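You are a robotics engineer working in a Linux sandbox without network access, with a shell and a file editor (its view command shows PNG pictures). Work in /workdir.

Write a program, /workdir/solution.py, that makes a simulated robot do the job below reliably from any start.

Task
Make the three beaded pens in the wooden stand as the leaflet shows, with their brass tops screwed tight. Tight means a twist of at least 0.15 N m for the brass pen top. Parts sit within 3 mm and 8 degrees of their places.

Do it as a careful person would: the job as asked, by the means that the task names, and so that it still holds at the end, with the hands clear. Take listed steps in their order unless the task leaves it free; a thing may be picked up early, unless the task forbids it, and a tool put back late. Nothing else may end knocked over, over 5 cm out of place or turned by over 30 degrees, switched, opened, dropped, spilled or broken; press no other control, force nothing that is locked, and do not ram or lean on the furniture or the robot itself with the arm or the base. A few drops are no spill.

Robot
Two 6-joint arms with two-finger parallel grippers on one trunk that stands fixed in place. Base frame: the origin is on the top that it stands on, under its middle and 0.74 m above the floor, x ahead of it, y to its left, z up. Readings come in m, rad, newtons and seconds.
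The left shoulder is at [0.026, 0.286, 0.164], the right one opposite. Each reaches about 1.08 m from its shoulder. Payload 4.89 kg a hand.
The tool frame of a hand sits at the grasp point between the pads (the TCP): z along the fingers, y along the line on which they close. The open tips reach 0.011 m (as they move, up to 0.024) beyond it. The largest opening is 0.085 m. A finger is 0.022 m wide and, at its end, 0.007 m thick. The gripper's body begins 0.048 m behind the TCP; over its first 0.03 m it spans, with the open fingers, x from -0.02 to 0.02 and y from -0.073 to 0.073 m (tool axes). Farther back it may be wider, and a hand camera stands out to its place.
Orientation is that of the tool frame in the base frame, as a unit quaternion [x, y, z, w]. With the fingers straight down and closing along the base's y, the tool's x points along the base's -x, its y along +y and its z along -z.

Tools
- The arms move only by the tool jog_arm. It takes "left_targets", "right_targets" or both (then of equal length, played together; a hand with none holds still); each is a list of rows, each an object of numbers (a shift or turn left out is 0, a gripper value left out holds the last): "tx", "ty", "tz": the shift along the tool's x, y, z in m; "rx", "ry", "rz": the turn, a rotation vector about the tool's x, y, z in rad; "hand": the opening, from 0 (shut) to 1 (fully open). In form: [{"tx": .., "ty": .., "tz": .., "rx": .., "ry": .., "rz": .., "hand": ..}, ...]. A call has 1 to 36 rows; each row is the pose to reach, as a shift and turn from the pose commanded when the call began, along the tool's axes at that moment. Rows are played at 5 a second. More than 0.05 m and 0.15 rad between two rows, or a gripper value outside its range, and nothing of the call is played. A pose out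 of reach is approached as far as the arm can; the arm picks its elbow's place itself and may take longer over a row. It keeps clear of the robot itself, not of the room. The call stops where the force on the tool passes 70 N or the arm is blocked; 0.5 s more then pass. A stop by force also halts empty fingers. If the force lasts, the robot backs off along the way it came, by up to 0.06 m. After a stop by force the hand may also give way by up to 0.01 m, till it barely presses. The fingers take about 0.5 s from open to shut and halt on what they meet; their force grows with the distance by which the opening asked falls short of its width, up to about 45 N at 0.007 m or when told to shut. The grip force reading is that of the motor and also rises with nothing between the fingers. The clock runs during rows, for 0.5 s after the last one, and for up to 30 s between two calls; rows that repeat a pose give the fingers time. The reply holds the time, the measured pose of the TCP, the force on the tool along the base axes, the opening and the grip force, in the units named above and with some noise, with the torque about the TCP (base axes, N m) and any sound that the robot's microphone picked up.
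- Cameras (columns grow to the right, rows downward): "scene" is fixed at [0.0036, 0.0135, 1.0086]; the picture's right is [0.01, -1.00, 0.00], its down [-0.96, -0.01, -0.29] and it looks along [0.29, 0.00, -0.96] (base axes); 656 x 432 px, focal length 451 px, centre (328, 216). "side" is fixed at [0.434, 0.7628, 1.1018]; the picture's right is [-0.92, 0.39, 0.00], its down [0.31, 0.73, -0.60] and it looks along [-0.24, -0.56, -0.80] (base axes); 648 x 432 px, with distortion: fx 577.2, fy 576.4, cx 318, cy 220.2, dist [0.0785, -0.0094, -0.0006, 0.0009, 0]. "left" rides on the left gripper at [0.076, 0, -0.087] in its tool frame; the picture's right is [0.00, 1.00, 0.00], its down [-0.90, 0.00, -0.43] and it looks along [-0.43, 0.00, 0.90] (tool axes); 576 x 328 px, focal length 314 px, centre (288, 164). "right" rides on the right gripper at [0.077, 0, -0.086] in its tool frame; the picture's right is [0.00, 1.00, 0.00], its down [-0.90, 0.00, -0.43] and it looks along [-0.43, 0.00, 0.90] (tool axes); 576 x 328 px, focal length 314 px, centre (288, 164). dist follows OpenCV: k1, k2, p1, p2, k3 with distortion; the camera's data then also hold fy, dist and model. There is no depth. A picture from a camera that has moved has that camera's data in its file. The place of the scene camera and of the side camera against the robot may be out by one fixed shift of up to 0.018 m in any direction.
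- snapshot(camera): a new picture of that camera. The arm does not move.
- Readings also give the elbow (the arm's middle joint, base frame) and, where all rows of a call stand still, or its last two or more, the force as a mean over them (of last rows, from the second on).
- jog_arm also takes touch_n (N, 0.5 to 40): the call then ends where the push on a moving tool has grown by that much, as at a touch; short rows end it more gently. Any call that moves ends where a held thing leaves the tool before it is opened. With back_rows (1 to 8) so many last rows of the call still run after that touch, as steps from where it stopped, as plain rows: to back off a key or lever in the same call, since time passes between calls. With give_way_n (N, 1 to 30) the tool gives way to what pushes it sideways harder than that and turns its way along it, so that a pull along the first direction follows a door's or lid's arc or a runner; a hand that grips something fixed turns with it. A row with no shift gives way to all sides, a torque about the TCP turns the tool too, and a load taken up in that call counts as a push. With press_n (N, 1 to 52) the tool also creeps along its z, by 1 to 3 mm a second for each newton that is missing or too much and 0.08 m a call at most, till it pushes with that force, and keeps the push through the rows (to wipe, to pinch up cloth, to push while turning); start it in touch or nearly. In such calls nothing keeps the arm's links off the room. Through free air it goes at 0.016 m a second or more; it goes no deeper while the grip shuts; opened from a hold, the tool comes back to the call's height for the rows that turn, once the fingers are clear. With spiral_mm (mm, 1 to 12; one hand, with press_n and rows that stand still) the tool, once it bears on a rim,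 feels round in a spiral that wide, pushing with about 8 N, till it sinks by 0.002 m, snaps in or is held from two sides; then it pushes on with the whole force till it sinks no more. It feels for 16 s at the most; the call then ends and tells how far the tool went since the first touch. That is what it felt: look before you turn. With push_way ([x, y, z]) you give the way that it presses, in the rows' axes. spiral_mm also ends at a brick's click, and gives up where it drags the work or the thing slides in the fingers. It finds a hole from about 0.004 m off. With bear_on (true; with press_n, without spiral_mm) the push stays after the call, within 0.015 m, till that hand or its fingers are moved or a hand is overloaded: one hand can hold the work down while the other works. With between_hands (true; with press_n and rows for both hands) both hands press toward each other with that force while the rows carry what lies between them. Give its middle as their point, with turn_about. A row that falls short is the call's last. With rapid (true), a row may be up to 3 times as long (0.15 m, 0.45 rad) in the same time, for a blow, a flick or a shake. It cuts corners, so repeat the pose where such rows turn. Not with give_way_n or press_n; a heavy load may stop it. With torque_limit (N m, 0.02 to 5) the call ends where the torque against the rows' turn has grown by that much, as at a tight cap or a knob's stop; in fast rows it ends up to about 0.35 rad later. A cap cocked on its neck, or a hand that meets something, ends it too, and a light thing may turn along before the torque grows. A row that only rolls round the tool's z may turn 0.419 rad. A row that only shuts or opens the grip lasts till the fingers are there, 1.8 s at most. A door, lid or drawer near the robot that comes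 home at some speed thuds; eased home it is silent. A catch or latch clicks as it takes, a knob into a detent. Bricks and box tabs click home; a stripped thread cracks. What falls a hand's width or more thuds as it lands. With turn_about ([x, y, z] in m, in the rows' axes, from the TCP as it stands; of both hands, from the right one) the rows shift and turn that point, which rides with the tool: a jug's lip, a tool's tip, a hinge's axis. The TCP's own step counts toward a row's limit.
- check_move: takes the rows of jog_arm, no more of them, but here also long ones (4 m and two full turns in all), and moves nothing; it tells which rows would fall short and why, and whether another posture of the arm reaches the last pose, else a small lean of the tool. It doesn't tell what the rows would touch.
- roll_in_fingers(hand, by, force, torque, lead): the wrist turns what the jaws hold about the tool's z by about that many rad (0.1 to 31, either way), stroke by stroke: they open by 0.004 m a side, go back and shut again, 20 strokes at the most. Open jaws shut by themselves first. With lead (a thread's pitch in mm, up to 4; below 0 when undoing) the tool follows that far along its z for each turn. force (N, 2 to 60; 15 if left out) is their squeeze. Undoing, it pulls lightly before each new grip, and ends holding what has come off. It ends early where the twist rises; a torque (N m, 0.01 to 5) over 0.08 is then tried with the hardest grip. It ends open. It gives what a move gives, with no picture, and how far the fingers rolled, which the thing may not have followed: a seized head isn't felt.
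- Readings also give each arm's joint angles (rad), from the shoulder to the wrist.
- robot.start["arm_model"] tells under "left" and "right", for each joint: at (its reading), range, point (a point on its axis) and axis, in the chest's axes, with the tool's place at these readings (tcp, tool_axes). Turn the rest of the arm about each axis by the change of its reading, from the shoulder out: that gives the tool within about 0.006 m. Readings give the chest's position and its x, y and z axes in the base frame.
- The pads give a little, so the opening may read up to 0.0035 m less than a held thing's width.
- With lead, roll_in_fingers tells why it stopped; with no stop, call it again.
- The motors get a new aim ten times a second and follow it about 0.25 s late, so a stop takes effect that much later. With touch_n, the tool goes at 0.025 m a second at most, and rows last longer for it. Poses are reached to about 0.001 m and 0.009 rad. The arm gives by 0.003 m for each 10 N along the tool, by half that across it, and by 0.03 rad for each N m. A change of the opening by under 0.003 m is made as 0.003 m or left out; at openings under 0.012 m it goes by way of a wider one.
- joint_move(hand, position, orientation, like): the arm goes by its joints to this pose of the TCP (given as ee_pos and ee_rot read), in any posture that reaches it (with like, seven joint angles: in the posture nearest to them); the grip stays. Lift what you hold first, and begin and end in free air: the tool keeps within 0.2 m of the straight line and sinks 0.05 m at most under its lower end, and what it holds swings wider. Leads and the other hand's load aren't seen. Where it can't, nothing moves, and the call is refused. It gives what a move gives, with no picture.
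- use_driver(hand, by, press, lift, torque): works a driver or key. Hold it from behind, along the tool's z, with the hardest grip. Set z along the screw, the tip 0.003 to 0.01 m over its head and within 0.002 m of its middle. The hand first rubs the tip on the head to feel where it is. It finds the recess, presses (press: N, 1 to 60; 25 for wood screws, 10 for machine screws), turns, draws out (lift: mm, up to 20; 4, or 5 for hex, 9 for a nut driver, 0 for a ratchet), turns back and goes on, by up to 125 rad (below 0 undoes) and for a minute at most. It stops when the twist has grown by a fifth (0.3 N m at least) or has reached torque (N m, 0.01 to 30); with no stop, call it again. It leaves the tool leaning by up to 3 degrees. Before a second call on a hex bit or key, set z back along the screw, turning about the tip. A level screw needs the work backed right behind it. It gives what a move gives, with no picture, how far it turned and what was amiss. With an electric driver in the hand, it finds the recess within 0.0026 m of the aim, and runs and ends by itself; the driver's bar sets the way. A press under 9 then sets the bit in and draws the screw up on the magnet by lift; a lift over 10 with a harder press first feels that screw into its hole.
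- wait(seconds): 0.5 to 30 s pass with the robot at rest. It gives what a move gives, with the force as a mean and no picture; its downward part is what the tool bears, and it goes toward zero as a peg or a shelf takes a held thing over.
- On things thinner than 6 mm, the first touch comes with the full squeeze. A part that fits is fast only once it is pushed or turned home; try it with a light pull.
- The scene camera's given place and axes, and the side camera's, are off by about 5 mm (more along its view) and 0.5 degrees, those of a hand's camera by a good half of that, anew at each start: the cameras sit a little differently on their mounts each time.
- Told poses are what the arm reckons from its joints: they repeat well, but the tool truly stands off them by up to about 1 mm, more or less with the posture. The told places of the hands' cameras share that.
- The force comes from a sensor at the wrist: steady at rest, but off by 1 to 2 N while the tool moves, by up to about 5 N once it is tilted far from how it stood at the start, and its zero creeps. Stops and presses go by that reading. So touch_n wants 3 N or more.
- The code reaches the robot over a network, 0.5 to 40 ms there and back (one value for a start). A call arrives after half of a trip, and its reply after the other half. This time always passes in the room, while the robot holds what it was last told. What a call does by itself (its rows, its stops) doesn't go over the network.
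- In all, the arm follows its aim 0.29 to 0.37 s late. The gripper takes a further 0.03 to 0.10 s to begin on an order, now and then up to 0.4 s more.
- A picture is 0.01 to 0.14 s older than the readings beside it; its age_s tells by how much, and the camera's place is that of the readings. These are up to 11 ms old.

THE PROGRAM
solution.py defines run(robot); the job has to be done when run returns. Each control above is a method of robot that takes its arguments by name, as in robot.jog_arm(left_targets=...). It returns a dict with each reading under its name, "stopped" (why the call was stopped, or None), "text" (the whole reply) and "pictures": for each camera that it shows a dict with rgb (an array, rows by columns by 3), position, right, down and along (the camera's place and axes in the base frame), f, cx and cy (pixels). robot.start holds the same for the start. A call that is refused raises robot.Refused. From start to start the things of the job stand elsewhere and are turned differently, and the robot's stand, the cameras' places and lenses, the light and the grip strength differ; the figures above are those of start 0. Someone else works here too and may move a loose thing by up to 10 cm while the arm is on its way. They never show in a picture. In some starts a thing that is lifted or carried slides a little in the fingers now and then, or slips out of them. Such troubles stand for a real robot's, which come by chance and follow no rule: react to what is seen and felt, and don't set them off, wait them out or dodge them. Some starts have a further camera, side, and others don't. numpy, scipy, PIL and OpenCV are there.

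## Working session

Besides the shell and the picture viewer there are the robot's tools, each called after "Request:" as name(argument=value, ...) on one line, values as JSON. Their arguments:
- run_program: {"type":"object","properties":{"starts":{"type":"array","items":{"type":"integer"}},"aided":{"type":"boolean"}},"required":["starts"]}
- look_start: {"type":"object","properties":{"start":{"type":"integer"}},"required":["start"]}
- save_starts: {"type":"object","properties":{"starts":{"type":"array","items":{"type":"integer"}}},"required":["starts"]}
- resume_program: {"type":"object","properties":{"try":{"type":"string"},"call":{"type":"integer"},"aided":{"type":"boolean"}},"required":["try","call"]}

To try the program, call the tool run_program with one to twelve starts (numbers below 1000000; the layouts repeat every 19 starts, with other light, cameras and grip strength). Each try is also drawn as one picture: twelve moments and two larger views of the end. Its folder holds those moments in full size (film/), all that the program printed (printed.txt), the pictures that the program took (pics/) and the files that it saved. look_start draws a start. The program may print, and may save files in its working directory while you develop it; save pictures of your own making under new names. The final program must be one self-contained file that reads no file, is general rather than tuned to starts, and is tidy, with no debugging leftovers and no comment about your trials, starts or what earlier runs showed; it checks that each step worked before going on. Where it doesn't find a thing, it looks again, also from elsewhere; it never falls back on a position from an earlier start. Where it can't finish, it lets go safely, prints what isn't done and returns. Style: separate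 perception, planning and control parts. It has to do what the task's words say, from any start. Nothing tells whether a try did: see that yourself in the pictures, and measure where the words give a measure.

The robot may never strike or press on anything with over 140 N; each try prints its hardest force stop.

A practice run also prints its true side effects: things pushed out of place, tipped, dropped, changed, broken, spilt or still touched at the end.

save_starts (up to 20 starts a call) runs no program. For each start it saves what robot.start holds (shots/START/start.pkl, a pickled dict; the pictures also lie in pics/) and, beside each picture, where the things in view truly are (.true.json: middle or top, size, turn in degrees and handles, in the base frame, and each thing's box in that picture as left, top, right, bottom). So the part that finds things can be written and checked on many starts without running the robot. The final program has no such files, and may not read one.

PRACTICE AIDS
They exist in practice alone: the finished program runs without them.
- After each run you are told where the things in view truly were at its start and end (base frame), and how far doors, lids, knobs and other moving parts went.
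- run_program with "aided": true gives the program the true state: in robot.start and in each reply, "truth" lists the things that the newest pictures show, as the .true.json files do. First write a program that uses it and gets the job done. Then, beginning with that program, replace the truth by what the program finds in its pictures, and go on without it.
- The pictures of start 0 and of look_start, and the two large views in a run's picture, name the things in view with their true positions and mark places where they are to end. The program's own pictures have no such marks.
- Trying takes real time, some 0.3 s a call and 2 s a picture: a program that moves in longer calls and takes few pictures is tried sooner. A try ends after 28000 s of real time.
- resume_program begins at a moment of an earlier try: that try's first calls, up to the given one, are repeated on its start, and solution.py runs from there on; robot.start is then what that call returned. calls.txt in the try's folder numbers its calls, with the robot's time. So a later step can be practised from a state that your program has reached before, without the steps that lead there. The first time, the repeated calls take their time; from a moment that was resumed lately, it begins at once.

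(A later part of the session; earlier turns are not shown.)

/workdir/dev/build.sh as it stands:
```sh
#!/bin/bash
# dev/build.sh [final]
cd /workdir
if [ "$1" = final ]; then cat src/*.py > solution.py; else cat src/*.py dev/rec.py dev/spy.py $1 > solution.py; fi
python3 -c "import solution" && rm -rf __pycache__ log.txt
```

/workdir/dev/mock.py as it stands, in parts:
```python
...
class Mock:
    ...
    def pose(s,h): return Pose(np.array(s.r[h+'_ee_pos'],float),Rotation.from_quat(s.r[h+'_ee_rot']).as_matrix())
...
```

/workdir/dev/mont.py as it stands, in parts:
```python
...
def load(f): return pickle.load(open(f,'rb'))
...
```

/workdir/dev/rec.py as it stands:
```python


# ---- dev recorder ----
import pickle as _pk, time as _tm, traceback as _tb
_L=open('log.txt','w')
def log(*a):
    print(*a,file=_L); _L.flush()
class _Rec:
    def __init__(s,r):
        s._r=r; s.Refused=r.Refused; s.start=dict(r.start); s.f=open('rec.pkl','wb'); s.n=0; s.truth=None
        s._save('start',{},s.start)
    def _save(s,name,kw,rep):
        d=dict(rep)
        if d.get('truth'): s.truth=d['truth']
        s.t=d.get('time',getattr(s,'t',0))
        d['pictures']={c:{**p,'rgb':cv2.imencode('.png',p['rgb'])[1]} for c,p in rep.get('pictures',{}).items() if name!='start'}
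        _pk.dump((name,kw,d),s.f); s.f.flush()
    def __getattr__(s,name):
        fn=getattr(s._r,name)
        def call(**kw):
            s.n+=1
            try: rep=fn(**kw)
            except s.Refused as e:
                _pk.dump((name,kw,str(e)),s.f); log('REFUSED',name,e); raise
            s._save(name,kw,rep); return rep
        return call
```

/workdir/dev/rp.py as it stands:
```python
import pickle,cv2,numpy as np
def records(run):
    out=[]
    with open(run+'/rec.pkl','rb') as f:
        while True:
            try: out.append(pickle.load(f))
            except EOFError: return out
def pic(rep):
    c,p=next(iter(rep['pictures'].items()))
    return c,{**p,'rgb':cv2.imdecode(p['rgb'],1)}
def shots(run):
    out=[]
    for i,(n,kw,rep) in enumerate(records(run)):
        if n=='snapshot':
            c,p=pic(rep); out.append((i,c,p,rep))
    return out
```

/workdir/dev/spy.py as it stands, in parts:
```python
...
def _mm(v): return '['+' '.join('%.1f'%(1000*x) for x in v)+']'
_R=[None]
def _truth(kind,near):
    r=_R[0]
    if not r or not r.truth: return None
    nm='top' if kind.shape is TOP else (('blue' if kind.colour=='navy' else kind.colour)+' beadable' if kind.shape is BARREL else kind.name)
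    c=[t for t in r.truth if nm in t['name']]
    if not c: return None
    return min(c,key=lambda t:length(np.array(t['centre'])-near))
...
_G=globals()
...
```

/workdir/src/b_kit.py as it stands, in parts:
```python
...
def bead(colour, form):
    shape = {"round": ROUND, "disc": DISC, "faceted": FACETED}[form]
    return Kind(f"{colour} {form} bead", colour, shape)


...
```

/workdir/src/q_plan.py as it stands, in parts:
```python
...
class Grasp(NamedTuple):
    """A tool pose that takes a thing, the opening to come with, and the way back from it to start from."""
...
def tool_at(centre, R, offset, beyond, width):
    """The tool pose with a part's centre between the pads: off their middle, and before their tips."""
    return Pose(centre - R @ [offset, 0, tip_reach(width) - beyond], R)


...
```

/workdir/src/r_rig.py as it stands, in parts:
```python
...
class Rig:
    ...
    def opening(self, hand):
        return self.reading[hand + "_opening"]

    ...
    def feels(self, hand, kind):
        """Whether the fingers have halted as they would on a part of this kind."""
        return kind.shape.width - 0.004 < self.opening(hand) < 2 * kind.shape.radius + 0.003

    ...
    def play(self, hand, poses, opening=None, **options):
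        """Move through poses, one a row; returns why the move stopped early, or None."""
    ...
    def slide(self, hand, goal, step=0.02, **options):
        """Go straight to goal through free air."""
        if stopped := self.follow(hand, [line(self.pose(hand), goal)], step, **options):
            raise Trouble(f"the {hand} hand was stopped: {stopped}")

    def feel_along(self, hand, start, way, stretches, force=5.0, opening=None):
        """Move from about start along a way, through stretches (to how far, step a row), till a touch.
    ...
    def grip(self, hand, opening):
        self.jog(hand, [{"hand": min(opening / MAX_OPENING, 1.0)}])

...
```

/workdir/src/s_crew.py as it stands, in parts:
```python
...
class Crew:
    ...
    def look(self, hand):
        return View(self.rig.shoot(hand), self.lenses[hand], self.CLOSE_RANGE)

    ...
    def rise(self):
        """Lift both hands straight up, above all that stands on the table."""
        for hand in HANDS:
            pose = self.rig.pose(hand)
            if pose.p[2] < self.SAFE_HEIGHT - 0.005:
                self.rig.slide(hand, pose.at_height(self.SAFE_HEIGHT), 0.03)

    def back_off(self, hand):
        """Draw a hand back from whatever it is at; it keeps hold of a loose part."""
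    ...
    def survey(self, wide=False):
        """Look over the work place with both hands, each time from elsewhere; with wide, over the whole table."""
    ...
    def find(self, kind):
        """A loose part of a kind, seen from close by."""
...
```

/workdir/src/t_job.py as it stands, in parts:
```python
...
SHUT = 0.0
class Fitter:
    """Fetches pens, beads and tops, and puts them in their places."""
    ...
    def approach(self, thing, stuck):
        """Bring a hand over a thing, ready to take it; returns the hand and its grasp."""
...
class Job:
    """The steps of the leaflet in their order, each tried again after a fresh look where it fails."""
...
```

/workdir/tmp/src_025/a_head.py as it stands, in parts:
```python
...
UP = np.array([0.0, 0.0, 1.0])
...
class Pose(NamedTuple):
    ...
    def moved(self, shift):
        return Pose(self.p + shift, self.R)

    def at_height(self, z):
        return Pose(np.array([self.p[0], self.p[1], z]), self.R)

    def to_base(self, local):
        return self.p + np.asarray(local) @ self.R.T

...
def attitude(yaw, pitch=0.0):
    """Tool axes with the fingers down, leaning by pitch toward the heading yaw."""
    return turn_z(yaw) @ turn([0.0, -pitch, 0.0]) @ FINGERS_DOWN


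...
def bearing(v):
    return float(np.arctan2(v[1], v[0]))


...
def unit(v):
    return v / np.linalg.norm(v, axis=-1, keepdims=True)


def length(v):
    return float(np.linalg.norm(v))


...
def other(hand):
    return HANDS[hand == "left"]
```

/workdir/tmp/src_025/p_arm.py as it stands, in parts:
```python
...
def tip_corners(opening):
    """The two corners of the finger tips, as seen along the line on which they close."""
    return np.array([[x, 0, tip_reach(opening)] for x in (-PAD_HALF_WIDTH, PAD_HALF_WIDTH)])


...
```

```bash
cd /workdir; for s in 6 25 44 11 30 49; do echo == $s; dev/L 028_start$s 230 | grep -v 'take_in\|fit_stand\|reaches\|feel_along'; done
```

```text
== 6
  #33 t69 study_part red round bead n2 [343.8 288.3 21.6] tilt 5.3 sup 0.90 hits 103 ERR[-0.2 0.3 0.6] ttilt 5
VARIANT B red round bead off [2.8 1.7 -0.0] z 21.3 tilt 5
  #40 t96 bear_down right F [-5.4, -4.3, 34.3] z 32.8 None
  #43 t102 shift_of [-0.8 -0.4 0.0] ERR[-1.0 -0.0 0.3] ttilt 2
off in tool [3.3 -0.1 -0.3]
  #46 t109 jog STOP stopped in row 10 (left hand): the held thing left the tool; the commanded pose is now the measured one | stopped in row 10 (left hand): the held thing left the tool; the commanded pose is now the measured one
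RESULT B op 0.0 [0.0, -0.2, 0.0] [0.05, 0.0, -0.01] mate [-3.9, -2.7, 33.7] z 72.7 stopped in row 10 (left hand): the held thing left the tool; the commanded pose is now the measured one False
  truth ([0.346, 0.289, 0.022], 10) in tool [3.2 -1.2 50.6]
  #48 t112 jog STOP stopped in row 11 (left hand): the force on the tool passed its limit at 72 N (the readings are from after the stop); the commanded pose is now the measured one | stopped in row 11 (left hand): the force on the
GAVE UP the left hand was stopped: stopped in row 11 (left hand): the force on the tool passed its limit at 72 N (the readings are from after the stop); the commanded pose is now the measured one
END calls 48 t 112
== 25
  #33 t69 study_part red round bead n2 [344.1 288.6 21.2] tilt 4.4 sup 0.88 hits 101 ERR[0.1 0.6 0.2] ttilt 5
VARIANT A red round bead off [2.6 2.0 -0.0] z 21.3 tilt 4
  #40 t94 bear_down right F [-4.2, -4.1, 35.6] z 32.7 None
  #43 t98 shift_of [-0.9 -0.5 0.0] ERR[0.1 0.1 0.3] ttilt 1
off in tool [2.2 2.2 -0.9]
  #46 t104 jog STOP stopped in row 6 (left hand): the held thing left the tool; the commanded pose is now the measured one | stopped in row 6 (left hand): the held thing left the tool; the commanded pose is now the measured one
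RESULT A op 0.0 [-1.1, -0.9, -1.4] [0.04, -0.13, 0.03] mate [-3.6, -0.8, 35.0] z 71.3 stopped in row 6 (left hand): the held thing left the tool; the commanded pose is now the measured one False
  truth ([0.343, 0.289, 0.021], 2) in tool [12.4 2.0 49.0]
  #61 t129 study_part red round bead n2 [343.0 288.1 21.1] tilt 0.8 sup 0.92 hits 104 ERR[-0.0 0.1 0.1] ttilt 1
VARIANT B red round bead off [2.2 2.5 -0.0] z 21.0 tilt 0
  #68 t153 bear_down right F [-3.1, -3.9, 35.1] z 32.8 None
  #71 t157 shift_of [0.2 -0.0 0.0] ERR[0.2 0.1 -0.0] ttilt 2
off in tool [2.8 1.7 -0.8]
  #74 t164 jog STOP stopped in row 10 (left hand): the held thing left the tool; the commanded pose is now the measured one | stopped in row 10 (left hand): the held thing left the tool; the commanded pose is now the measured one
RESULT B op 0.0 [-0.9, -0.5, -1.3] [0.02, -0.13, 0.0] mate [0.8, -0.2, 34.9] z 70.9 stopped in row 10 (left hand): the held thing left the tool; the commanded pose is now the measured one False
  truth ([0.345, 0.29, 0.021], 2) in tool [9.8 -0.9 49.2]
  #89 t188 study_part red round bead n2 [344.3 289.2 21.5] tilt 1.5 sup 0.91 hits 105 ERR[0.3 0.2 0.5] ttilt 2
VARIANT C red round bead off [2.2 2.3 -0.0] z 21.0 tilt 0
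  #96 t212 bear_down right F [-3.6, -3.9, 34.9] z 32.6 None
  #99 t216 shift_of [-0.3 -0.2 0.0] ERR[-0.0 0.0 -0.0] ttilt 1
off in tool [2.7 1.4 -0.8]
  #102 t222 jog STOP stopped in row 8 (left hand): the held thing left the tool; the commanded pose is now the measured one | stopped in row 8 (left hand): the held thing left the tool; the commanded pose is now the measured one
RESULT C op 0.0 [-0.6, -0.7, -1.3] [0.04, -0.07, 0.0] mate [1.9, -0.3, 34.0] z 71.2 stopped in row 8 (left hand): the held thing left the tool; the commanded pose is now the measured one False
  truth ([0.345, 0.292, 0.021], 0) in tool [12.0 -5.4 48.5]
END calls 107 t 231
== 44
  #31 t65 study_part red round bead n2 [343.7 288.3 21.3] tilt 6.5 sup 0.94 hits 106 ERR[-0.3 0.3 0.3] ttilt 5
VARIANT C red round bead off [1.8 2.0 -0.0] z 21.4 tilt 6
  #38 t91 bear_down right F [-6.3, -4.2, 35.3] z 32.6 None
  #41 t94 shift_of [-0.3 -0.5 0.0] ERR[-0.6 -0.2 0.4] ttilt 2
off in tool [-2.6 0.8 -0.3]
  #44 t100 jog STOP stopped in row 8 (left hand): the held thing left the tool; the commanded pose is now the measured one | stopped in row 8 (left hand): the held thing left the tool; the commanded pose is now the measured one
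RESULT C op 0.0 [-0.1, 0.4, -0.5] [-0.08, -0.01, 0.0] mate [-1.4, -8.3, 34.9] z 71.6 stopped in row 8 (left hand): the held thing left the tool; the commanded pose is now the measured one False
  truth ([0.345, 0.29, 0.021], 7) in tool [-4.5 5.4 50.1]
  #59 t123 study_part red round bead n2 [341.7 289.8 22.4] tilt 13.4 sup 0.91 hits 102 ERR[-0.3 -0.2 0.4] ttilt 12
VARIANT A red round bead off [5.8 0.9 -0.0] z 21.7 tilt 13
  #64 t142 bear_down left F [-7.4, 4.0, 34.4] z 32.8 None
  #67 t149 shift_of [-1.6 -0.3 0.0] ERR[0.1 0.4 -0.3] ttilt 21
off in tool [5.7 -0.6 -1.4]
  #70 t155 jog STOP stopped in row 6 (right hand): the held thing left the tool; the commanded pose is now the measured one | stopped in row 6 (right hand): the held thing left the tool; the commanded pose is now the measured one
RESULT A op 0.0 [-0.4, -0.3, -0.1] [0.04, -0.07, -0.02] mate [-4.2, -0.3, 36.1] z 72.1 stopped in row 6 (right hand): the held thing left the tool; the commanded pose is now the measured one False
  truth ([0.337, 0.286, 0.016], 0) in tool [5.9 1.3 56.3]
  #85 t182 study_part red round bead n2 [340.4 283.7 22.4] tilt 66.5 sup 0.10 hits 7 ERR[3.4 7.7 5.4] ttilt 66
GAVE UP the red round bead was not found
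END calls 85 t 182
== 11
  #31 t66 study_part blue round bead n2 [297.9 239.1 20.7] tilt 6.2 sup 0.89 hits 102 ERR[-0.1 0.1 -0.3] ttilt 5
VARIANT C blue round bead off [-2.3 0.6 -0.0] z 21.4 tilt 6
  #38 t86 bear_down right F [-7.6, -2.3, 35.5] z 33.4 None
  #41 t90 shift_of [-0.3 -0.1 0.0] ERR[0.6 0.1 -1.6] ttilt 21
off in tool [2.4 -0.0 -0.3]
  #44 t96 jog STOP stopped in row 8 (right hand): the force on the tool passed its limit at 70 N (the readings are from after the stop); the commanded pose is now the measured one | stopped in row 8 (right hand): the force on the 
RESULT C op 0.0 [-1.7, -0.6, 6.7] [-0.18, 0.07, -0.02] mate [-0.4, 2.0, 0.3] z 56.9 stopped in row 8 (right hand): the force on the tool passed its limit at 70 N (the readings are from after the stop); the commanded pose is now th
  truth ([0.299, 0.239, 0.024], 27) in tool [1.8 -0.5 32.9]
  #59 t119 study_part blue round bead n2 [307.1 237.1 20.7] tilt 37.6 sup 0.84 hits 87 ERR[0.1 0.1 0.7] ttilt 37
VARIANT A blue round bead off [-5.8 5.0 -0.0] z 21.8 tilt 38
  #66 t138 bear_down right F [-3.2, 1.9, 36.2] z 31.2 None
  #69 t141 shift_of None
off in tool [7.6 0.3 -0.0]
  #72 t147 jog STOP stopped in row 5 (left hand): the held thing left the tool; the commanded pose is now the measured one | stopped in row 5 (left hand): the held thing left the tool; the commanded pose is now the measured one
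RESULT A op 0.0 [0.1, 0.1, -0.3] [0.0, 0.01, -0.02] mate [-3.3, 2.3, 36.5] z 71.0 stopped in row 5 (left hand): the held thing left the tool; the commanded pose is now the measured one False
  truth ([0.33, 0.224, 0.016], 180) in tool [-22.7 4.1 55.0]
  #87 t170 study_part blue round bead n2 [307.1 237.1 21.8] tilt 65.9 sup 0.00 hits 0 ERR[-23.9 29.1 5.8] ttilt 180
GAVE UP the blue round bead was not found
END calls 87 t 170
== 30
  #31 t66 study_part blue round bead n2 [298.0 239.0 21.5] tilt 5.2 sup 0.84 hits 96 ERR[0.0 0.0 0.5] ttilt 5
VARIANT C blue round bead off [-2.5 0.8 -0.0] z 21.3 tilt 5
  #38 t87 bear_down right F [-7.6, -5.7, 36.5] z 32.9 None
  #41 t90 shift_of [-1.1 0.6 0.0] ERR[1.0 -0.3 -2.7] ttilt 23
off in tool [2.6 -0.1 -0.2]
  #44 t96 jog STOP stopped in row 8 (left hand): the held thing left the tool; the commanded pose is now the measured one | stopped in row 8 (left hand): the held thing left the tool; the commanded pose is now the measured one
RESULT C op 0.0 [-0.9, 0.3, 0.0] [-0.04, -0.11, -0.01] mate [-3.7, -6.3, 35.3] z 72.6 stopped in row 8 (left hand): the held thing left the tool; the commanded pose is now the measured one False
  truth ([0.298, 0.24, 0.025], 28) in tool [2.4 0.4 47.6]
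  #59 t120 study_part blue round bead n2 [300.3 237.9 24.6] tilt 9.0 sup 0.87 hits 102 ERR[0.3 -0.1 0.6] ttilt 8
VARIANT A blue round bead off [-3.3 2.6 -0.0] z 21.5 tilt 9
  #66 t139 bear_down right F [-8.5, -8.9, 34.8] z 32.8 None
  #69 t142 shift_of [0.4 -0.6 0.0] ERR[0.7 -0.7 -3.5] ttilt 16
off in tool [4.1 -0.3 -0.7]
  #72 t148 jog STOP stopped in row 6 (left hand): the held thing left the tool; the commanded pose is now the measured one | stopped in row 6 (left hand): the held thing left the tool; the commanded pose is now the measured one
RESULT A op 0.0 [-0.7, -0.1, 0.0] [0.02, -0.1, 0.01] mate [-5.3, -7.0, 33.1] z 72.7 stopped in row 6 (left hand): the held thing left the tool; the commanded pose is now the measured one False
  truth ([0.299, 0.24, 0.026], 28) in tool [8.2 1.1 46.0]
  #74 t152 jog STOP stopped in row 12 (left hand): the force on the tool passed its limit at 84 N (the readings are from after the stop); the commanded pose is now the measured one | stopped in row 12 (left hand): the force on the
GAVE UP the left hand was stopped: stopped in row 12 (left hand): the force on the tool passed its limit at 84 N (the readings are from after the stop); the commanded pose is now the measured one
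END calls 74 t 152
== 49
  #31 t65 study_part blue round bead n2 [297.7 238.6 21.5] tilt 5.4 sup 0.86 hits 100 ERR[-0.3 -0.4 0.5] ttilt 5
VARIANT C blue round bead off [-2.7 0.8 -0.0] z 21.3 tilt 5
  #38 t86 bear_down right F [-9.1, -3.8, 36.3] z 33.2 None
  #41 t89 shift_of [-0.3 0.4 0.0] ERR[0.5 -0.0 -1.7] ttilt 19
off in tool [2.8 0.1 -0.3]
  #44 t96 jog STOP stopped in row 8 (left hand): the held thing left the tool; the commanded pose is now the measured one | stopped in row 8 (left hand): the held thing left the tool; the commanded pose is now the measured one
RESULT C op 0.0 [-1.1, -0.3, -0.4] [0.04, -0.14, 0.0] mate [-5.9, -1.0, 35.0] z 72.4 stopped in row 8 (left hand): the held thing left the tool; the commanded pose is now the measured one False
  truth ([0.298, 0.24, 0.024], 28) in tool [3.7 0.6 48.3]
  #59 t120 study_part blue round bead n2 [300.5 237.1 23.5] tilt 6.2 sup 0.85 hits 100 ERR[-0.5 0.1 0.5] ttilt 6
VARIANT A blue round bead off [-4.0 3.3 -0.0] z 21.4 tilt 6
  #66 t140 bear_down right F [-7.5, -6.8, 33.6] z 33.2 None
  #69 t143 shift_of [0.2 -0.3 0.0] ERR[0.7 -1.2 -2.6] ttilt 12
off in tool [5.1 -0.7 -0.6]
  #72 t149 jog STOP stopped in row 6 (left hand): the held thing left the tool; the commanded pose is now the measured one | stopped in row 6 (left hand): the held thing left the tool; the commanded pose is now the measured one
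RESULT A op 0.0 [-0.2, -0.7, -1.3] [0.08, -0.04, 0.02] mate [-2.4, -3.8, 34.0] z 72.5 stopped in row 6 (left hand): the held thing left the tool; the commanded pose is now the measured one False
  truth ([0.302, 0.242, 0.025], 30) in tool [6.5 4.5 47.1]
  #87 t173 study_part blue round bead n2 [303.2 237.7 20.9] tilt 8.8 sup 0.85 hits 95 ERR[-0.8 -0.3 -0.1] ttilt 8
VARIANT B blue round bead off [-3.5 4.0 -0.0] z 21.5 tilt 9
  #94 t193 bear_down right F [-7.4, -9.2, 35.1] z 31.1 None
  #97 t196 shift_of [0.1 0.3 0.0] ERR[-0.7 0.1 0.5] ttilt 5
off in tool [5.2 0.6 0.8]
  #100 t203 jog STOP stopped in row 10 (left hand): the held thing left the tool; the commanded pose is now the measured one | stopped in row 10 (left hand): the held thing left the tool; the commanded pose is now the measured one
RESULT B op 0.0 [-1.2, -0.8, 0.6] [0.08, -0.17, -0.05] mate [-4.3, -3.7, 34.0] z 71.6 stopped in row 10 (left hand): the held thing left the tool; the commanded pose is now the measured one False
  truth ([0.304, 0.24, 0.021], 3) in tool [-7.7 1.5 50.0]
END calls 105 t 212
```

```bash
cd /workdir
cat > dev/e17.py <<'EOF'

def _row(pose,shift,rz=0.,**k):
    t=shift@pose.R; return dict(tx=float(t[0]),ty=float(t[1]),tz=float(t[2]),rz=float(rz),**k)
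_ug=upright_grasps
def _try(job,t,variant):
    f,c=job.fitter,job.crew; rig=c.rig; Fitter.PRESS_FORCE=35.
    pegs=np.vstack([b.pose.to_base(b.pegs) for b in c.scene.boards]); peg=pegs[np.linalg.norm((pegs-t.pose.p)[:,:2],axis=1).argmin()]
    off=(t.pose.p-peg)*[1,1,0]; log('VARIANT',variant,t.kind.name,'off',_mm(off),'z %.1f tilt %.0f'%(1000*t.pose.p[2],np.degrees(t.tilt)))
    if length(off)<.0016 or length(off)>.011: return True
    out=unit(off)
    def grasps(thing):
        for d,p in itertools.product((0,.2,-.2,np.pi,np.pi+.2,np.pi-.2),(0,.3,-.3)):
            R=attitude(bearing(out)+np.pi/2+d,p); o=.028
            z={'D':.022,'E':.0145,'F':.0175}[variant]
            yield Grasp(tool_at(thing.pose.p,R,0,.003,.018).at_height(z-(tip_corners(o if variant=='D' else .018)@R.T)[:,2].min()),o,.04*UP,abs(np.sin(d))+6*abs(p))
    _G['upright_grasps']=_G['righting_grasps']=grasps
    try: hand,grasp=f.approach(t,True)
    finally: _G['upright_grasps']=_ug
    def note(tag,pic=False):
        r=rig.reading; s=''
        if pic: c.look(hand); tr=_truth(t.kind,t.pose.p); s=tr and 'TRUE off %s tilt %s'%(_mm(tr['centre']-peg),tr.get('tilt'))
        log(' ',tag,'hand %s'%_mm([(rig.pose(hand).p-low.p)@out,(rig.pose(hand).p-low.p)[2]]),'F %.1f %.1f'%(np.array(r[hand+'_contact_force'])@out,r[hand+'_contact_force'][2]),'op %.1f'%(1000*rig.opening(hand)),(r['stopped'] or '')[30:90],s)
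    start,far=grasp.pose.moved(0.85*grasp.back),0.85*length(grasp.back)
    rig.play(hand,[start,start],grasp.opening)
    rig.feel_along(hand,start,-UP,[(far-0.018,0.005),(far,0.003)])
    low=rig.pose(hand); note('start',True)
    if variant!='D': rig.grip(hand,SHUT)
    path={'D':[(k,0) for k in (5,7.5,10,12.5,15,17.5,20)],'E':[(-k,0) for k in (2,4,6,8)]+[(-1000*length(off),0),(-1000*length(off),12)],'F':[(2.5,0),(5,1),(7.5,3),(10,5),(12.5,7),(15,10)]}[variant]
    for k,(a,h) in enumerate(path):
        st=rig.play(hand,[low.moved((a*out+h*UP)/1000)]*2); note(k,k%2 or k==len(path)-1)
        if st or rig.opening(hand)<.004: break
    if variant!='D' and rig.feels(hand,t.kind) and length(np.array(rig.reading[hand+'_contact_force']))<2.5: log('  HELD FREE'); return True
    rig.grip(hand,.034); rig.slide(hand,low.moved(.05*UP)); c.back_off(other(hand)); note('end',True)
def run(robot):
    _R[0]=r=_Rec(robot)
    try:
        job=Job(r); c=job.crew; c.rise(); c.survey()
        k=int(robot.start['pictures']['scene']['rgb'].sum())%3
        kind=bead('red','round') if c.scene.stand.p[1]>-.06 else bead('blue','round')
        for variant in ('DEF'*2)[k:k+3]:
            try:
                if _try(job,c.find(kind),variant): break
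            except Trouble as e: log('GAVE UP',e); break
    except Exception: log(_tb.format_exc()); print(_tb.format_exc()[-300:])
    log('END calls %d t %.0f'%(r.n,r.t))
EOF
dev/build.sh dev/e17.py
```

```text
(no output)
```

Request:
run_program(starts=[6,25,11,30], aided=true)

```text
start 6: the program ran to its end; ended at 102 s after 53 calls; force stops 1, the hardest at 70 N; side effects: pn bead00 does not stay where it was left; picture: runs/029_start6/film.png
truly, at the start (base frame, m): wooden pen stand middle [0.337, -0.026, 0.02], turned 55.0 degrees; red round bead middle [0.344, 0.288, 0.021], turned 154.0 degrees; white disc bead middle [0.404, 0.172, 0.018], turned -89.0 degrees; green faceted bead middle [0.457, 0.091, 0.007], turned -135.0 degrees; gold beadable pen middle [0.39, -0.35, 0.075], turned -90.0 degrees; teal faceted bead middle [0.256, 0.179, 0.007], turned -133.0 degrees; blue round bead middle [0.212, 0.255, 0.008], turned 124.0 degrees; orange disc bead middle [0.402, 0.232, 0.018], turned -89.0 degrees; pink beadable pen middle [0.39, -0.23, 0.075], turned -90.0 degrees; yellow disc bead middle [0.292, 0.23, 0.018], turned -89.0 degrees; purple faceted bead middle [0.313, 0.362, 0.007], turned 117.0 degrees; pink round bead middle [0.363, 0.197, 0.016], turned -79.0 degrees; blue beadable pen middle [0.39, -0.29, 0.075], turned -90.0 degrees; brass pen top middle [0.371, -0.164, 0.008], turned -145.0 degrees; brass pen top middle [0.358, -0.326, 0.016], turned -74.0 degrees; brass pen top middle [0.326, -0.283, 0.016], turned 152.0 degrees
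truly, at the end (base frame, m): wooden pen stand middle [0.337, -0.026, 0.02], turned 55.0 degrees; red round bead middle [0.346, 0.302, 0.023], turned 155.0 degrees; white disc bead middle [0.399, 0.182, 0.018], turned -88.0 degrees; green faceted bead middle [0.457, 0.091, 0.007], turned -135.0 degrees; gold beadable pen middle [0.39, -0.35, 0.075], turned -90.0 degrees; teal faceted bead middle [0.247, 0.183, 0.007], turned -110.0 degrees; blue round bead middle [0.212, 0.255, 0.008], turned 124.0 degrees; orange disc bead middle [0.401, 0.242, 0.018], turned -89.0 degrees; pink beadable pen middle [0.39, -0.23, 0.075], turned -90.0 degrees; yellow disc bead middle [0.291, 0.244, 0.018], turned -91.0 degrees; purple faceted bead middle [0.313, 0.362, 0.007], turned 117.0 degrees; pink round bead middle [0.361, 0.209, 0.016], turned -80.0 degrees; blue beadable pen middle [0.39, -0.29, 0.075], turned -90.0 degrees; brass pen top middle [0.371, -0.164, 0.008], turned -145.0 degrees; brass pen top middle [0.358, -0.326, 0.016], turned -74.0 degrees; brass pen top middle [0.326, -0.283, 0.016], turned 152.0 degrees

start 25: the program ran to its end; ended at 122 s after 70 calls; force stops 0; side effects: none; picture: runs/029_start25/film.png
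truly, at the start (base frame, m): wooden pen stand middle [0.337, -0.026, 0.02], turned 55.0 degrees; red round bead middle [0.344, 0.288, 0.021], turned 154.0 degrees; white disc bead middle [0.404, 0.172, 0.018], turned -89.0 degrees; green faceted bead middle [0.457, 0.091, 0.007], turned -135.0 degrees; gold beadable pen middle [0.39, -0.35, 0.075], turned -90.0 degrees; teal faceted bead middle [0.256, 0.179, 0.007], turned -133.0 degrees; blue round bead middle [0.212, 0.255, 0.008], turned 124.0 degrees; orange disc bead middle [0.402, 0.232, 0.018], turned -89.0 degrees; pink beadable pen middle [0.39, -0.23, 0.075], turned -90.0 degrees; yellow disc bead middle [0.292, 0.23, 0.018], turned -89.0 degrees; purple faceted bead middle [0.313, 0.362, 0.007], turned 117.0 degrees; pink round bead middle [0.363, 0.197, 0.016], turned -79.0 degrees; blue beadable pen middle [0.39, -0.29, 0.075], turned -90.0 degrees; brass pen top middle [0.371, -0.164, 0.008], turned -145.0 degrees; brass pen top middle [0.358, -0.326, 0.016], turned -74.0 degrees; brass pen top middle [0.326, -0.283, 0.016], turned 152.0 degrees
truly, at the end (base frame, m): wooden pen stand middle [0.337, -0.026, 0.02], turned 55.0 degrees; red round bead middle [0.343, 0.288, 0.021], turned 150.0 degrees; white disc bead middle [0.404, 0.172, 0.018], turned -89.0 degrees; green faceted bead middle [0.457, 0.091, 0.007], turned -135.0 degrees; gold beadable pen middle [0.39, -0.35, 0.075], turned -90.0 degrees; teal faceted bead middle [0.256, 0.179, 0.007], turned -133.0 degrees; blue round bead middle [0.212, 0.255, 0.008], turned 124.0 degrees; orange disc bead middle [0.402, 0.232, 0.018], turned -89.0 degrees; pink beadable pen middle [0.39, -0.23, 0.075], turned -90.0 degrees; yellow disc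 bead middle [0.292, 0.229, 0.018], turned -89.0 degrees; purple faceted bead middle [0.313, 0.362, 0.007], turned 117.0 degrees; pink round bead middle [0.363, 0.197, 0.016], turned -78.0 degrees; blue beadable pen middle [0.39, -0.29, 0.075], turned -90.0 degrees; brass pen top middle [0.371, -0.164, 0.008], turned -145.0 degrees; brass pen top middle [0.358, -0.326, 0.016], turned -74.0 degrees; brass pen top middle [0.326, -0.283, 0.016], turned 152.0 degrees

start 11: the program ran to its end; ended at 172 s after 100 calls; force stops 1, the hardest at 70 N; side effects: none; picture: runs/029_start11/film.png
truly, at the start (base frame, m): wooden pen stand middle [0.342, -0.093, 0.02], turned 90.0 degrees; red round bead middle [0.343, 0.19, 0.016], turned 87.0 degrees; white disc bead middle [0.405, 0.12, 0.018], turned -90.0 degrees; green faceted bead middle [0.273, 0.308, 0.007], turned 168.0 degrees; gold beadable pen middle [0.39, -0.4, 0.075], turned -90.0 degrees; teal faceted bead middle [0.493, 0.274, 0.007], turned 53.0 degrees; blue round bead middle [0.298, 0.239, 0.021], turned -128.0 degrees; orange disc bead middle [0.405, 0.18, 0.018], turned -90.0 degrees; pink beadable pen middle [0.39, -0.28, 0.075], turned -90.0 degrees; yellow disc bead middle [0.295, 0.18, 0.018], turned -90.0 degrees; purple faceted bead middle [0.275, 0.055, 0.007], turned 108.0 degrees; pink round bead middle [0.353, 0.147, 0.016], turned -96.0 degrees; blue beadable pen middle [0.39, -0.34, 0.075], turned -90.0 degrees; brass pen top middle [0.232, -0.375, 0.008], turned 85.0 degrees; brass pen top middle [0.307, -0.284, 0.022], turned 65.0 degrees; brass pen top middle [0.335, -0.34, 0.016], turned 13.0 degrees
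truly, at the end (base frame, m): wooden pen stand middle [0.342, -0.093, 0.02], turned 90.0 degrees; red round bead middle [0.345, 0.19, 0.016], turned 87.0 degrees; white disc bead middle [0.407, 0.12, 0.018], turned -90.0 degrees; green faceted bead middle [0.273, 0.308, 0.007], turned 168.0 degrees; gold beadable pen middle [0.39, -0.4, 0.075], turned -90.0 degrees; teal faceted bead middle [0.493, 0.274, 0.007], turned 53.0 degrees; blue round bead middle [0.297, 0.241, 0.024], turned -124.0 degrees; orange disc bead middle [0.408, 0.18, 0.018], turned -90.0 degrees; pink beadable pen middle [0.39, -0.28, 0.075], turned -90.0 degrees; yellow disc bead middle [0.297, 0.181, 0.018], turned -90.0 degrees; purple faceted bead middle [0.275, 0.055, 0.007], turned 108.0 degrees; pink round bead middle [0.355, 0.147, 0.016], turned -97.0 degrees; blue beadable pen middle [0.39, -0.34, 0.075], turned -90.0 degrees; brass pen top middle [0.232, -0.375, 0.008], turned 85.0 degrees; brass pen top middle [0.307, -0.284, 0.022], turned 65.0 degrees; brass pen top middle [0.335, -0.34, 0.016], turned 13.0 degrees

start 30: the program ran to its end; ended at 216 s after 128 calls; force stops 1, the hardest at 72 N; side effects: none; picture: runs/029_start30/film.png
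truly, at the start (base frame, m): wooden pen stand middle [0.342, -0.093, 0.02], turned 90.0 degrees; red round bead middle [0.343, 0.19, 0.016], turned 87.0 degrees; white disc bead middle [0.405, 0.12, 0.018], turned -90.0 degrees; green faceted bead middle [0.273, 0.308, 0.007], turned 168.0 degrees; gold beadable pen middle [0.39, -0.4, 0.075], turned -90.0 degrees; teal faceted bead middle [0.493, 0.274, 0.007], turned 53.0 degrees; blue round bead middle [0.298, 0.239, 0.021], turned -128.0 degrees; orange disc bead middle [0.405, 0.18, 0.018], turned -90.0 degrees; pink beadable pen middle [0.39, -0.28, 0.075], turned -90.0 degrees; yellow disc bead middle [0.295, 0.18, 0.018], turned -90.0 degrees; purple faceted bead middle [0.275, 0.055, 0.007], turned 108.0 degrees; pink round bead middle [0.353, 0.147, 0.016], turned -96.0 degrees; blue beadable pen middle [0.39, -0.34, 0.075], turned -90.0 degrees; brass pen top middle [0.232, -0.375, 0.008], turned 85.0 degrees; brass pen top middle [0.307, -0.284, 0.022], turned 65.0 degrees; brass pen top middle [0.335, -0.34, 0.016], turned 13.0 degrees
truly, at the end (base frame, m): wooden pen stand middle [0.342, -0.093, 0.02], turned 90.0 degrees; red round bead middle [0.351, 0.17, 0.016], turned 82.0 degrees; white disc bead middle [0.407, 0.094, 0.018], turned -95.0 degrees; green faceted bead middle [0.273, 0.308, 0.007], turned 168.0 degrees; gold beadable pen middle [0.39, -0.4, 0.075], turned -90.0 degrees; teal faceted bead middle [0.493, 0.274, 0.007], turned 53.0 degrees; blue round bead middle [0.308, 0.221, 0.024], turned -131.0 degrees; orange disc bead middle [0.412, 0.154, 0.018], turned -95.0 degrees; pink beadable pen middle [0.39, -0.28, 0.075], turned -90.0 degrees; yellow disc bead middle [0.302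, 0.162, 0.018], turned -94.0 degrees; purple faceted bead middle [0.275, 0.055, 0.007], turned 108.0 degrees; pink round bead middle [0.358, 0.126, 0.016], turned -101.0 degrees; blue beadable pen middle [0.39, -0.34, 0.075], turned -90.0 degrees; brass pen top middle [0.232, -0.375, 0.008], turned 85.0 degrees; brass pen top middle [0.307, -0.284, 0.022], turned 65.0 degrees; brass pen top middle [0.335, -0.34, 0.016], turned 13.0 degrees
```

```bash
cd /workdir; for s in 6 25 11 30; do echo == $s; dev/L 029_start$s 150 | grep -v 'take_in\|fit_stand\|reaches\|feel_along\|study_part\|bear_down\|STOP'; done
```

```text
== 6
VARIANT E red round bead off [-2.6 -2.1 0.0] z 21.4 tilt 6
  start hand [0.0 0.0] F -0.1 0.3 op 27.5  TRUE off [-2.5 -2.3 21.0] tilt 2
  0 hand [0.2 -0.1] F 8.8 1.6 op 17.3  
  1 hand [-1.9 -0.1] F 17.2 4.0 op 17.3  TRUE off [-1.5 -0.3 21.0] tilt 2
  2 hand [-4.4 -0.2] F 23.7 10.9 op 17.3  
  3 hand [-12.2 0.6] F 6.6 2.7 op 17.3  TRUE off [8.5 5.7 22.0] tilt 1
  4 hand [-6.8 0.5] F 0.4 1.5 op 17.3  the force on the tool passed its limit at 70 N (the reading 
  HELD FREE
END calls 53 t 102
== 25
VARIANT D red round bead off [-2.6 -2.2 0.0] z 21.3 tilt 5
  start hand [0.0 0.0] F 0.1 0.3 op 28.3  TRUE off [-3.8 -2.6 21.0] tilt 2
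  0 hand [5.2 0.0] F 0.3 -0.2 op 28.3  
  1 hand [7.4 0.3] F 0.2 0.1 op 28.3  TRUE off [-3.8 -2.6 21.0] tilt 1
  2 hand [9.0 0.7] F -1.4 2.6 op 28.9  
  3 hand [10.4 1.3] F -5.6 2.4 op 29.3  TRUE off [-3.8 -2.6 21.0] tilt 5
  4 hand [10.6 2.4] F -1.3 3.1 op 28.9  
  5 hand [10.8 2.5] F -2.0 2.4 op 28.3  TRUE off [-3.8 -3.6 21.0] tilt 4
  6 hand [10.5 1.0] F -2.7 8.1 op 28.9  TRUE off [-4.8 -3.6 21.0] tilt 7
  end hand [0.8 47.7] F 0.6 -0.5 op 34.5  TRUE off [-3.8 -2.6 21.0] tilt 2
VARIANT E red round bead off [-2.2 -2.4 0.0] z 21.0 tilt 0
GAVE UP no hand can take the red round bead
END calls 70 t 122
== 11
VARIANT D blue round bead off [2.2 -0.7 0.0] z 21.3 tilt 5
  start hand [0.0 0.0] F 0.4 0.0 op 28.1  TRUE off [1.4 -0.7 24.0] tilt 22
  0 hand [4.3 0.0] F -1.9 1.4 op 28.1  
  1 hand [6.7 0.3] F -7.0 4.1 op 28.8  TRUE off [4.4 -0.7 23.0] tilt 7
  2 hand [9.2 -1.0] F -6.8 1.5 op 28.8  
  3 hand [14.5 2.8] F -1.7 0.9 op 28.3  TRUE off [10.4 -1.7 21.0] tilt 5
  4 hand [14.0 2.8] F 0.1 -0.4 op 28.1 the force on the tool passed its limit at 70 N (the readings 
  end hand [0.6 50.2] F 0.3 -0.7 op 34.0  TRUE off [11.4 -1.7 21.0] tilt 6
VARIANT E blue round bead off [6.2 -2.0 0.0] z 21.4 tilt 6
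  start hand [0.0 0.0] F 0.1 0.1 op 28.1  TRUE off [6.8 -2.7 21.0] tilt 3
  0 hand [-0.8 0.2] F 2.4 0.0 op 18.0  
  1 hand [-1.5 1.3] F 11.0 0.0 op 18.0  TRUE off [5.8 -1.7 22.0] tilt 7
  2 hand [-5.7 0.7] F 11.0 0.3 op 18.0  
  3 hand [-6.3 0.9] F 16.2 0.1 op 18.0  TRUE off [0.8 -0.7 22.0] tilt 9
  4 hand [-8.4 -0.4] F 9.3 0.6 op 17.3  
  5 hand [-10.1 7.6] F 1.4 -6.4 op 17.5  TRUE off [-3.2 1.3 24.0] tilt 42
  end hand [-0.2 52.1] F -0.1 -0.2 op 34.0  TRUE off [-3.2 1.3 24.0] tilt 46
VARIANT F blue round bead off [-1.0 0.5 0.0] z 21.5 tilt 47
END calls 100 t 172
== 30
VARIANT F blue round bead off [2.4 -0.7 0.0] z 21.4 tilt 6
  start hand [0.0 0.0] F -0.1 1.0 op 28.3  TRUE off [-0.6 0.1 24.0] tilt 29
  0 hand [0.9 -0.5] F -6.8 0.6 op 17.5  
  1 hand [4.9 0.5] F -7.8 -1.5 op 17.5  TRUE off [7.4 1.1 24.0] tilt 26
  2 hand [6.9 2.3] F -8.2 -3.9 op 17.5  
  3 hand [9.5 8.8] F -19.4 20.6 op 14.9  TRUE off [12.4 1.1 23.0] tilt 12
  4 hand [14.3 12.1] F 1.3 1.1 op 0.0 the force on the tool passed its limit at 72 N (the readings 
  end hand [0.1 50.3] F -0.5 -0.1 op 34.1  TRUE off [11.4 -1.9 22.0] tilt 3
VARIANT D blue round bead off [5.1 -1.5 0.0] z 21.0 tilt 0
  start hand [0.0 0.0] F -0.3 0.9 op 28.1  TRUE off [6.0 -2.3 21.0] tilt 5
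  0 hand [4.9 -0.7] F -0.2 0.6 op 28.1  
  1 hand [6.8 0.5] F 0.2 0.5 op 28.1  TRUE off [6.0 -2.3 21.0] tilt 5
  2 hand [9.3 2.3] F -8.4 9.4 op 28.8  
  3 hand [13.0 -1.4] F -5.9 6.5 op 28.8  TRUE off [12.0 -2.3 21.0] tilt 8
  4 hand [13.7 -1.0] F -7.8 3.6 op 29.3  
  5 hand [16.9 1.9] F -12.6 7.8 op 30.0  TRUE off [14.0 -2.3 20.0] tilt 10
  6 hand [19.0 1.8] F -16.4 14.0 op 30.7  TRUE off [15.0 -3.3 20.0] tilt 19
  end hand [2.3 44.5] F -0.0 -0.3 op 34.3  TRUE off [12.0 -2.3 21.0] tilt 11
VARIANT E blue round bead off [5.5 -2.4 0.0] z 21.7 tilt 12
  start hand [0.0 0.0] F 0.1 1.2 op 28.1  TRUE off [5.3 -2.2 21.0] tilt 5
  0 hand [-0.5 0.0] F 1.6 0.4 op 17.5  
  1 hand [-1.5 1.2] F 8.6 1.0 op 17.5  TRUE off [4.3 -2.2 21.0] tilt 4
  2 hand [-6.2 0.0] F 10.9 0.0 op 17.5  
  3 hand [-7.0 0.1] F 15.3 1.1 op 17.5  TRUE off [-0.7 -0.2 22.0] tilt 6
  4 hand [-7.6 0.0] F 7.5 1.9 op 18.0  
  5 hand [-8.8 16.9] F 0.2 12.4 op 0.0  TRUE off [-3.7 0.8 23.0] tilt 28
  end hand [0.1 43.2] F -0.2 0.4 op 34.1  TRUE off [-0.7 -18.2 24.0] tilt 26
END calls 128 t 216
```

```bash
cd /workdir
python3 - <<'EOF' > /tmp/keys.txt
import sys; sys.path.insert(0,'/workdir/dev')
from rp import *
print({round(records('/workdir/runs/028_start%d'%s)[0][2]['arm_model']['left']['point'][0][1]+records('/workdir/runs/028_start%d'%s)[0][2]['left_ee_pos'][0],4):s for s in (6,25,44,11,30,49)})
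EOF
cat /tmp/keys.txt; for s in 6 25 44 11 30 49; do ls runs/028_start$s/pics | head -3 | tr '\n' ' '; python3 -c "
import json,glob; print(json.load(open(sorted(glob.glob('/workdir/runs/028_start$s/pics/*scene.json'))[0]))['position'])"; done; python3 -c "
import json,glob; print(json.load(open(sorted(glob.glob('/workdir/runs/029_start11/pics/*scene.json'))[0]))['position'])"
```

```text
{1.0635: 6, 1.0729: 25, 1.0077: 44, 0.9395: 11, 0.958: 30, 0.9285: 49}
000_left.json 000_left.png 000_right.json [0.167, -0.6626, 1.1529]
000_left.json 000_left.png 000_right.json [0.2047, -0.7042, 0.6417]
000_left.json 000_left.png 000_right.json [0.0667, -0.6604, 0.6172]
000_left.json 000_left.png 000_right.json [0.0418, 0.6599, 0.6277]
000_left.json 000_left.png 000_right.json [0.1828, -0.9039, 0.375]
000_left.json 000_left.png 000_right.json [0.086, -0.0461, 1.0323]
[0.0418, 0.6599, 0.6277]
```

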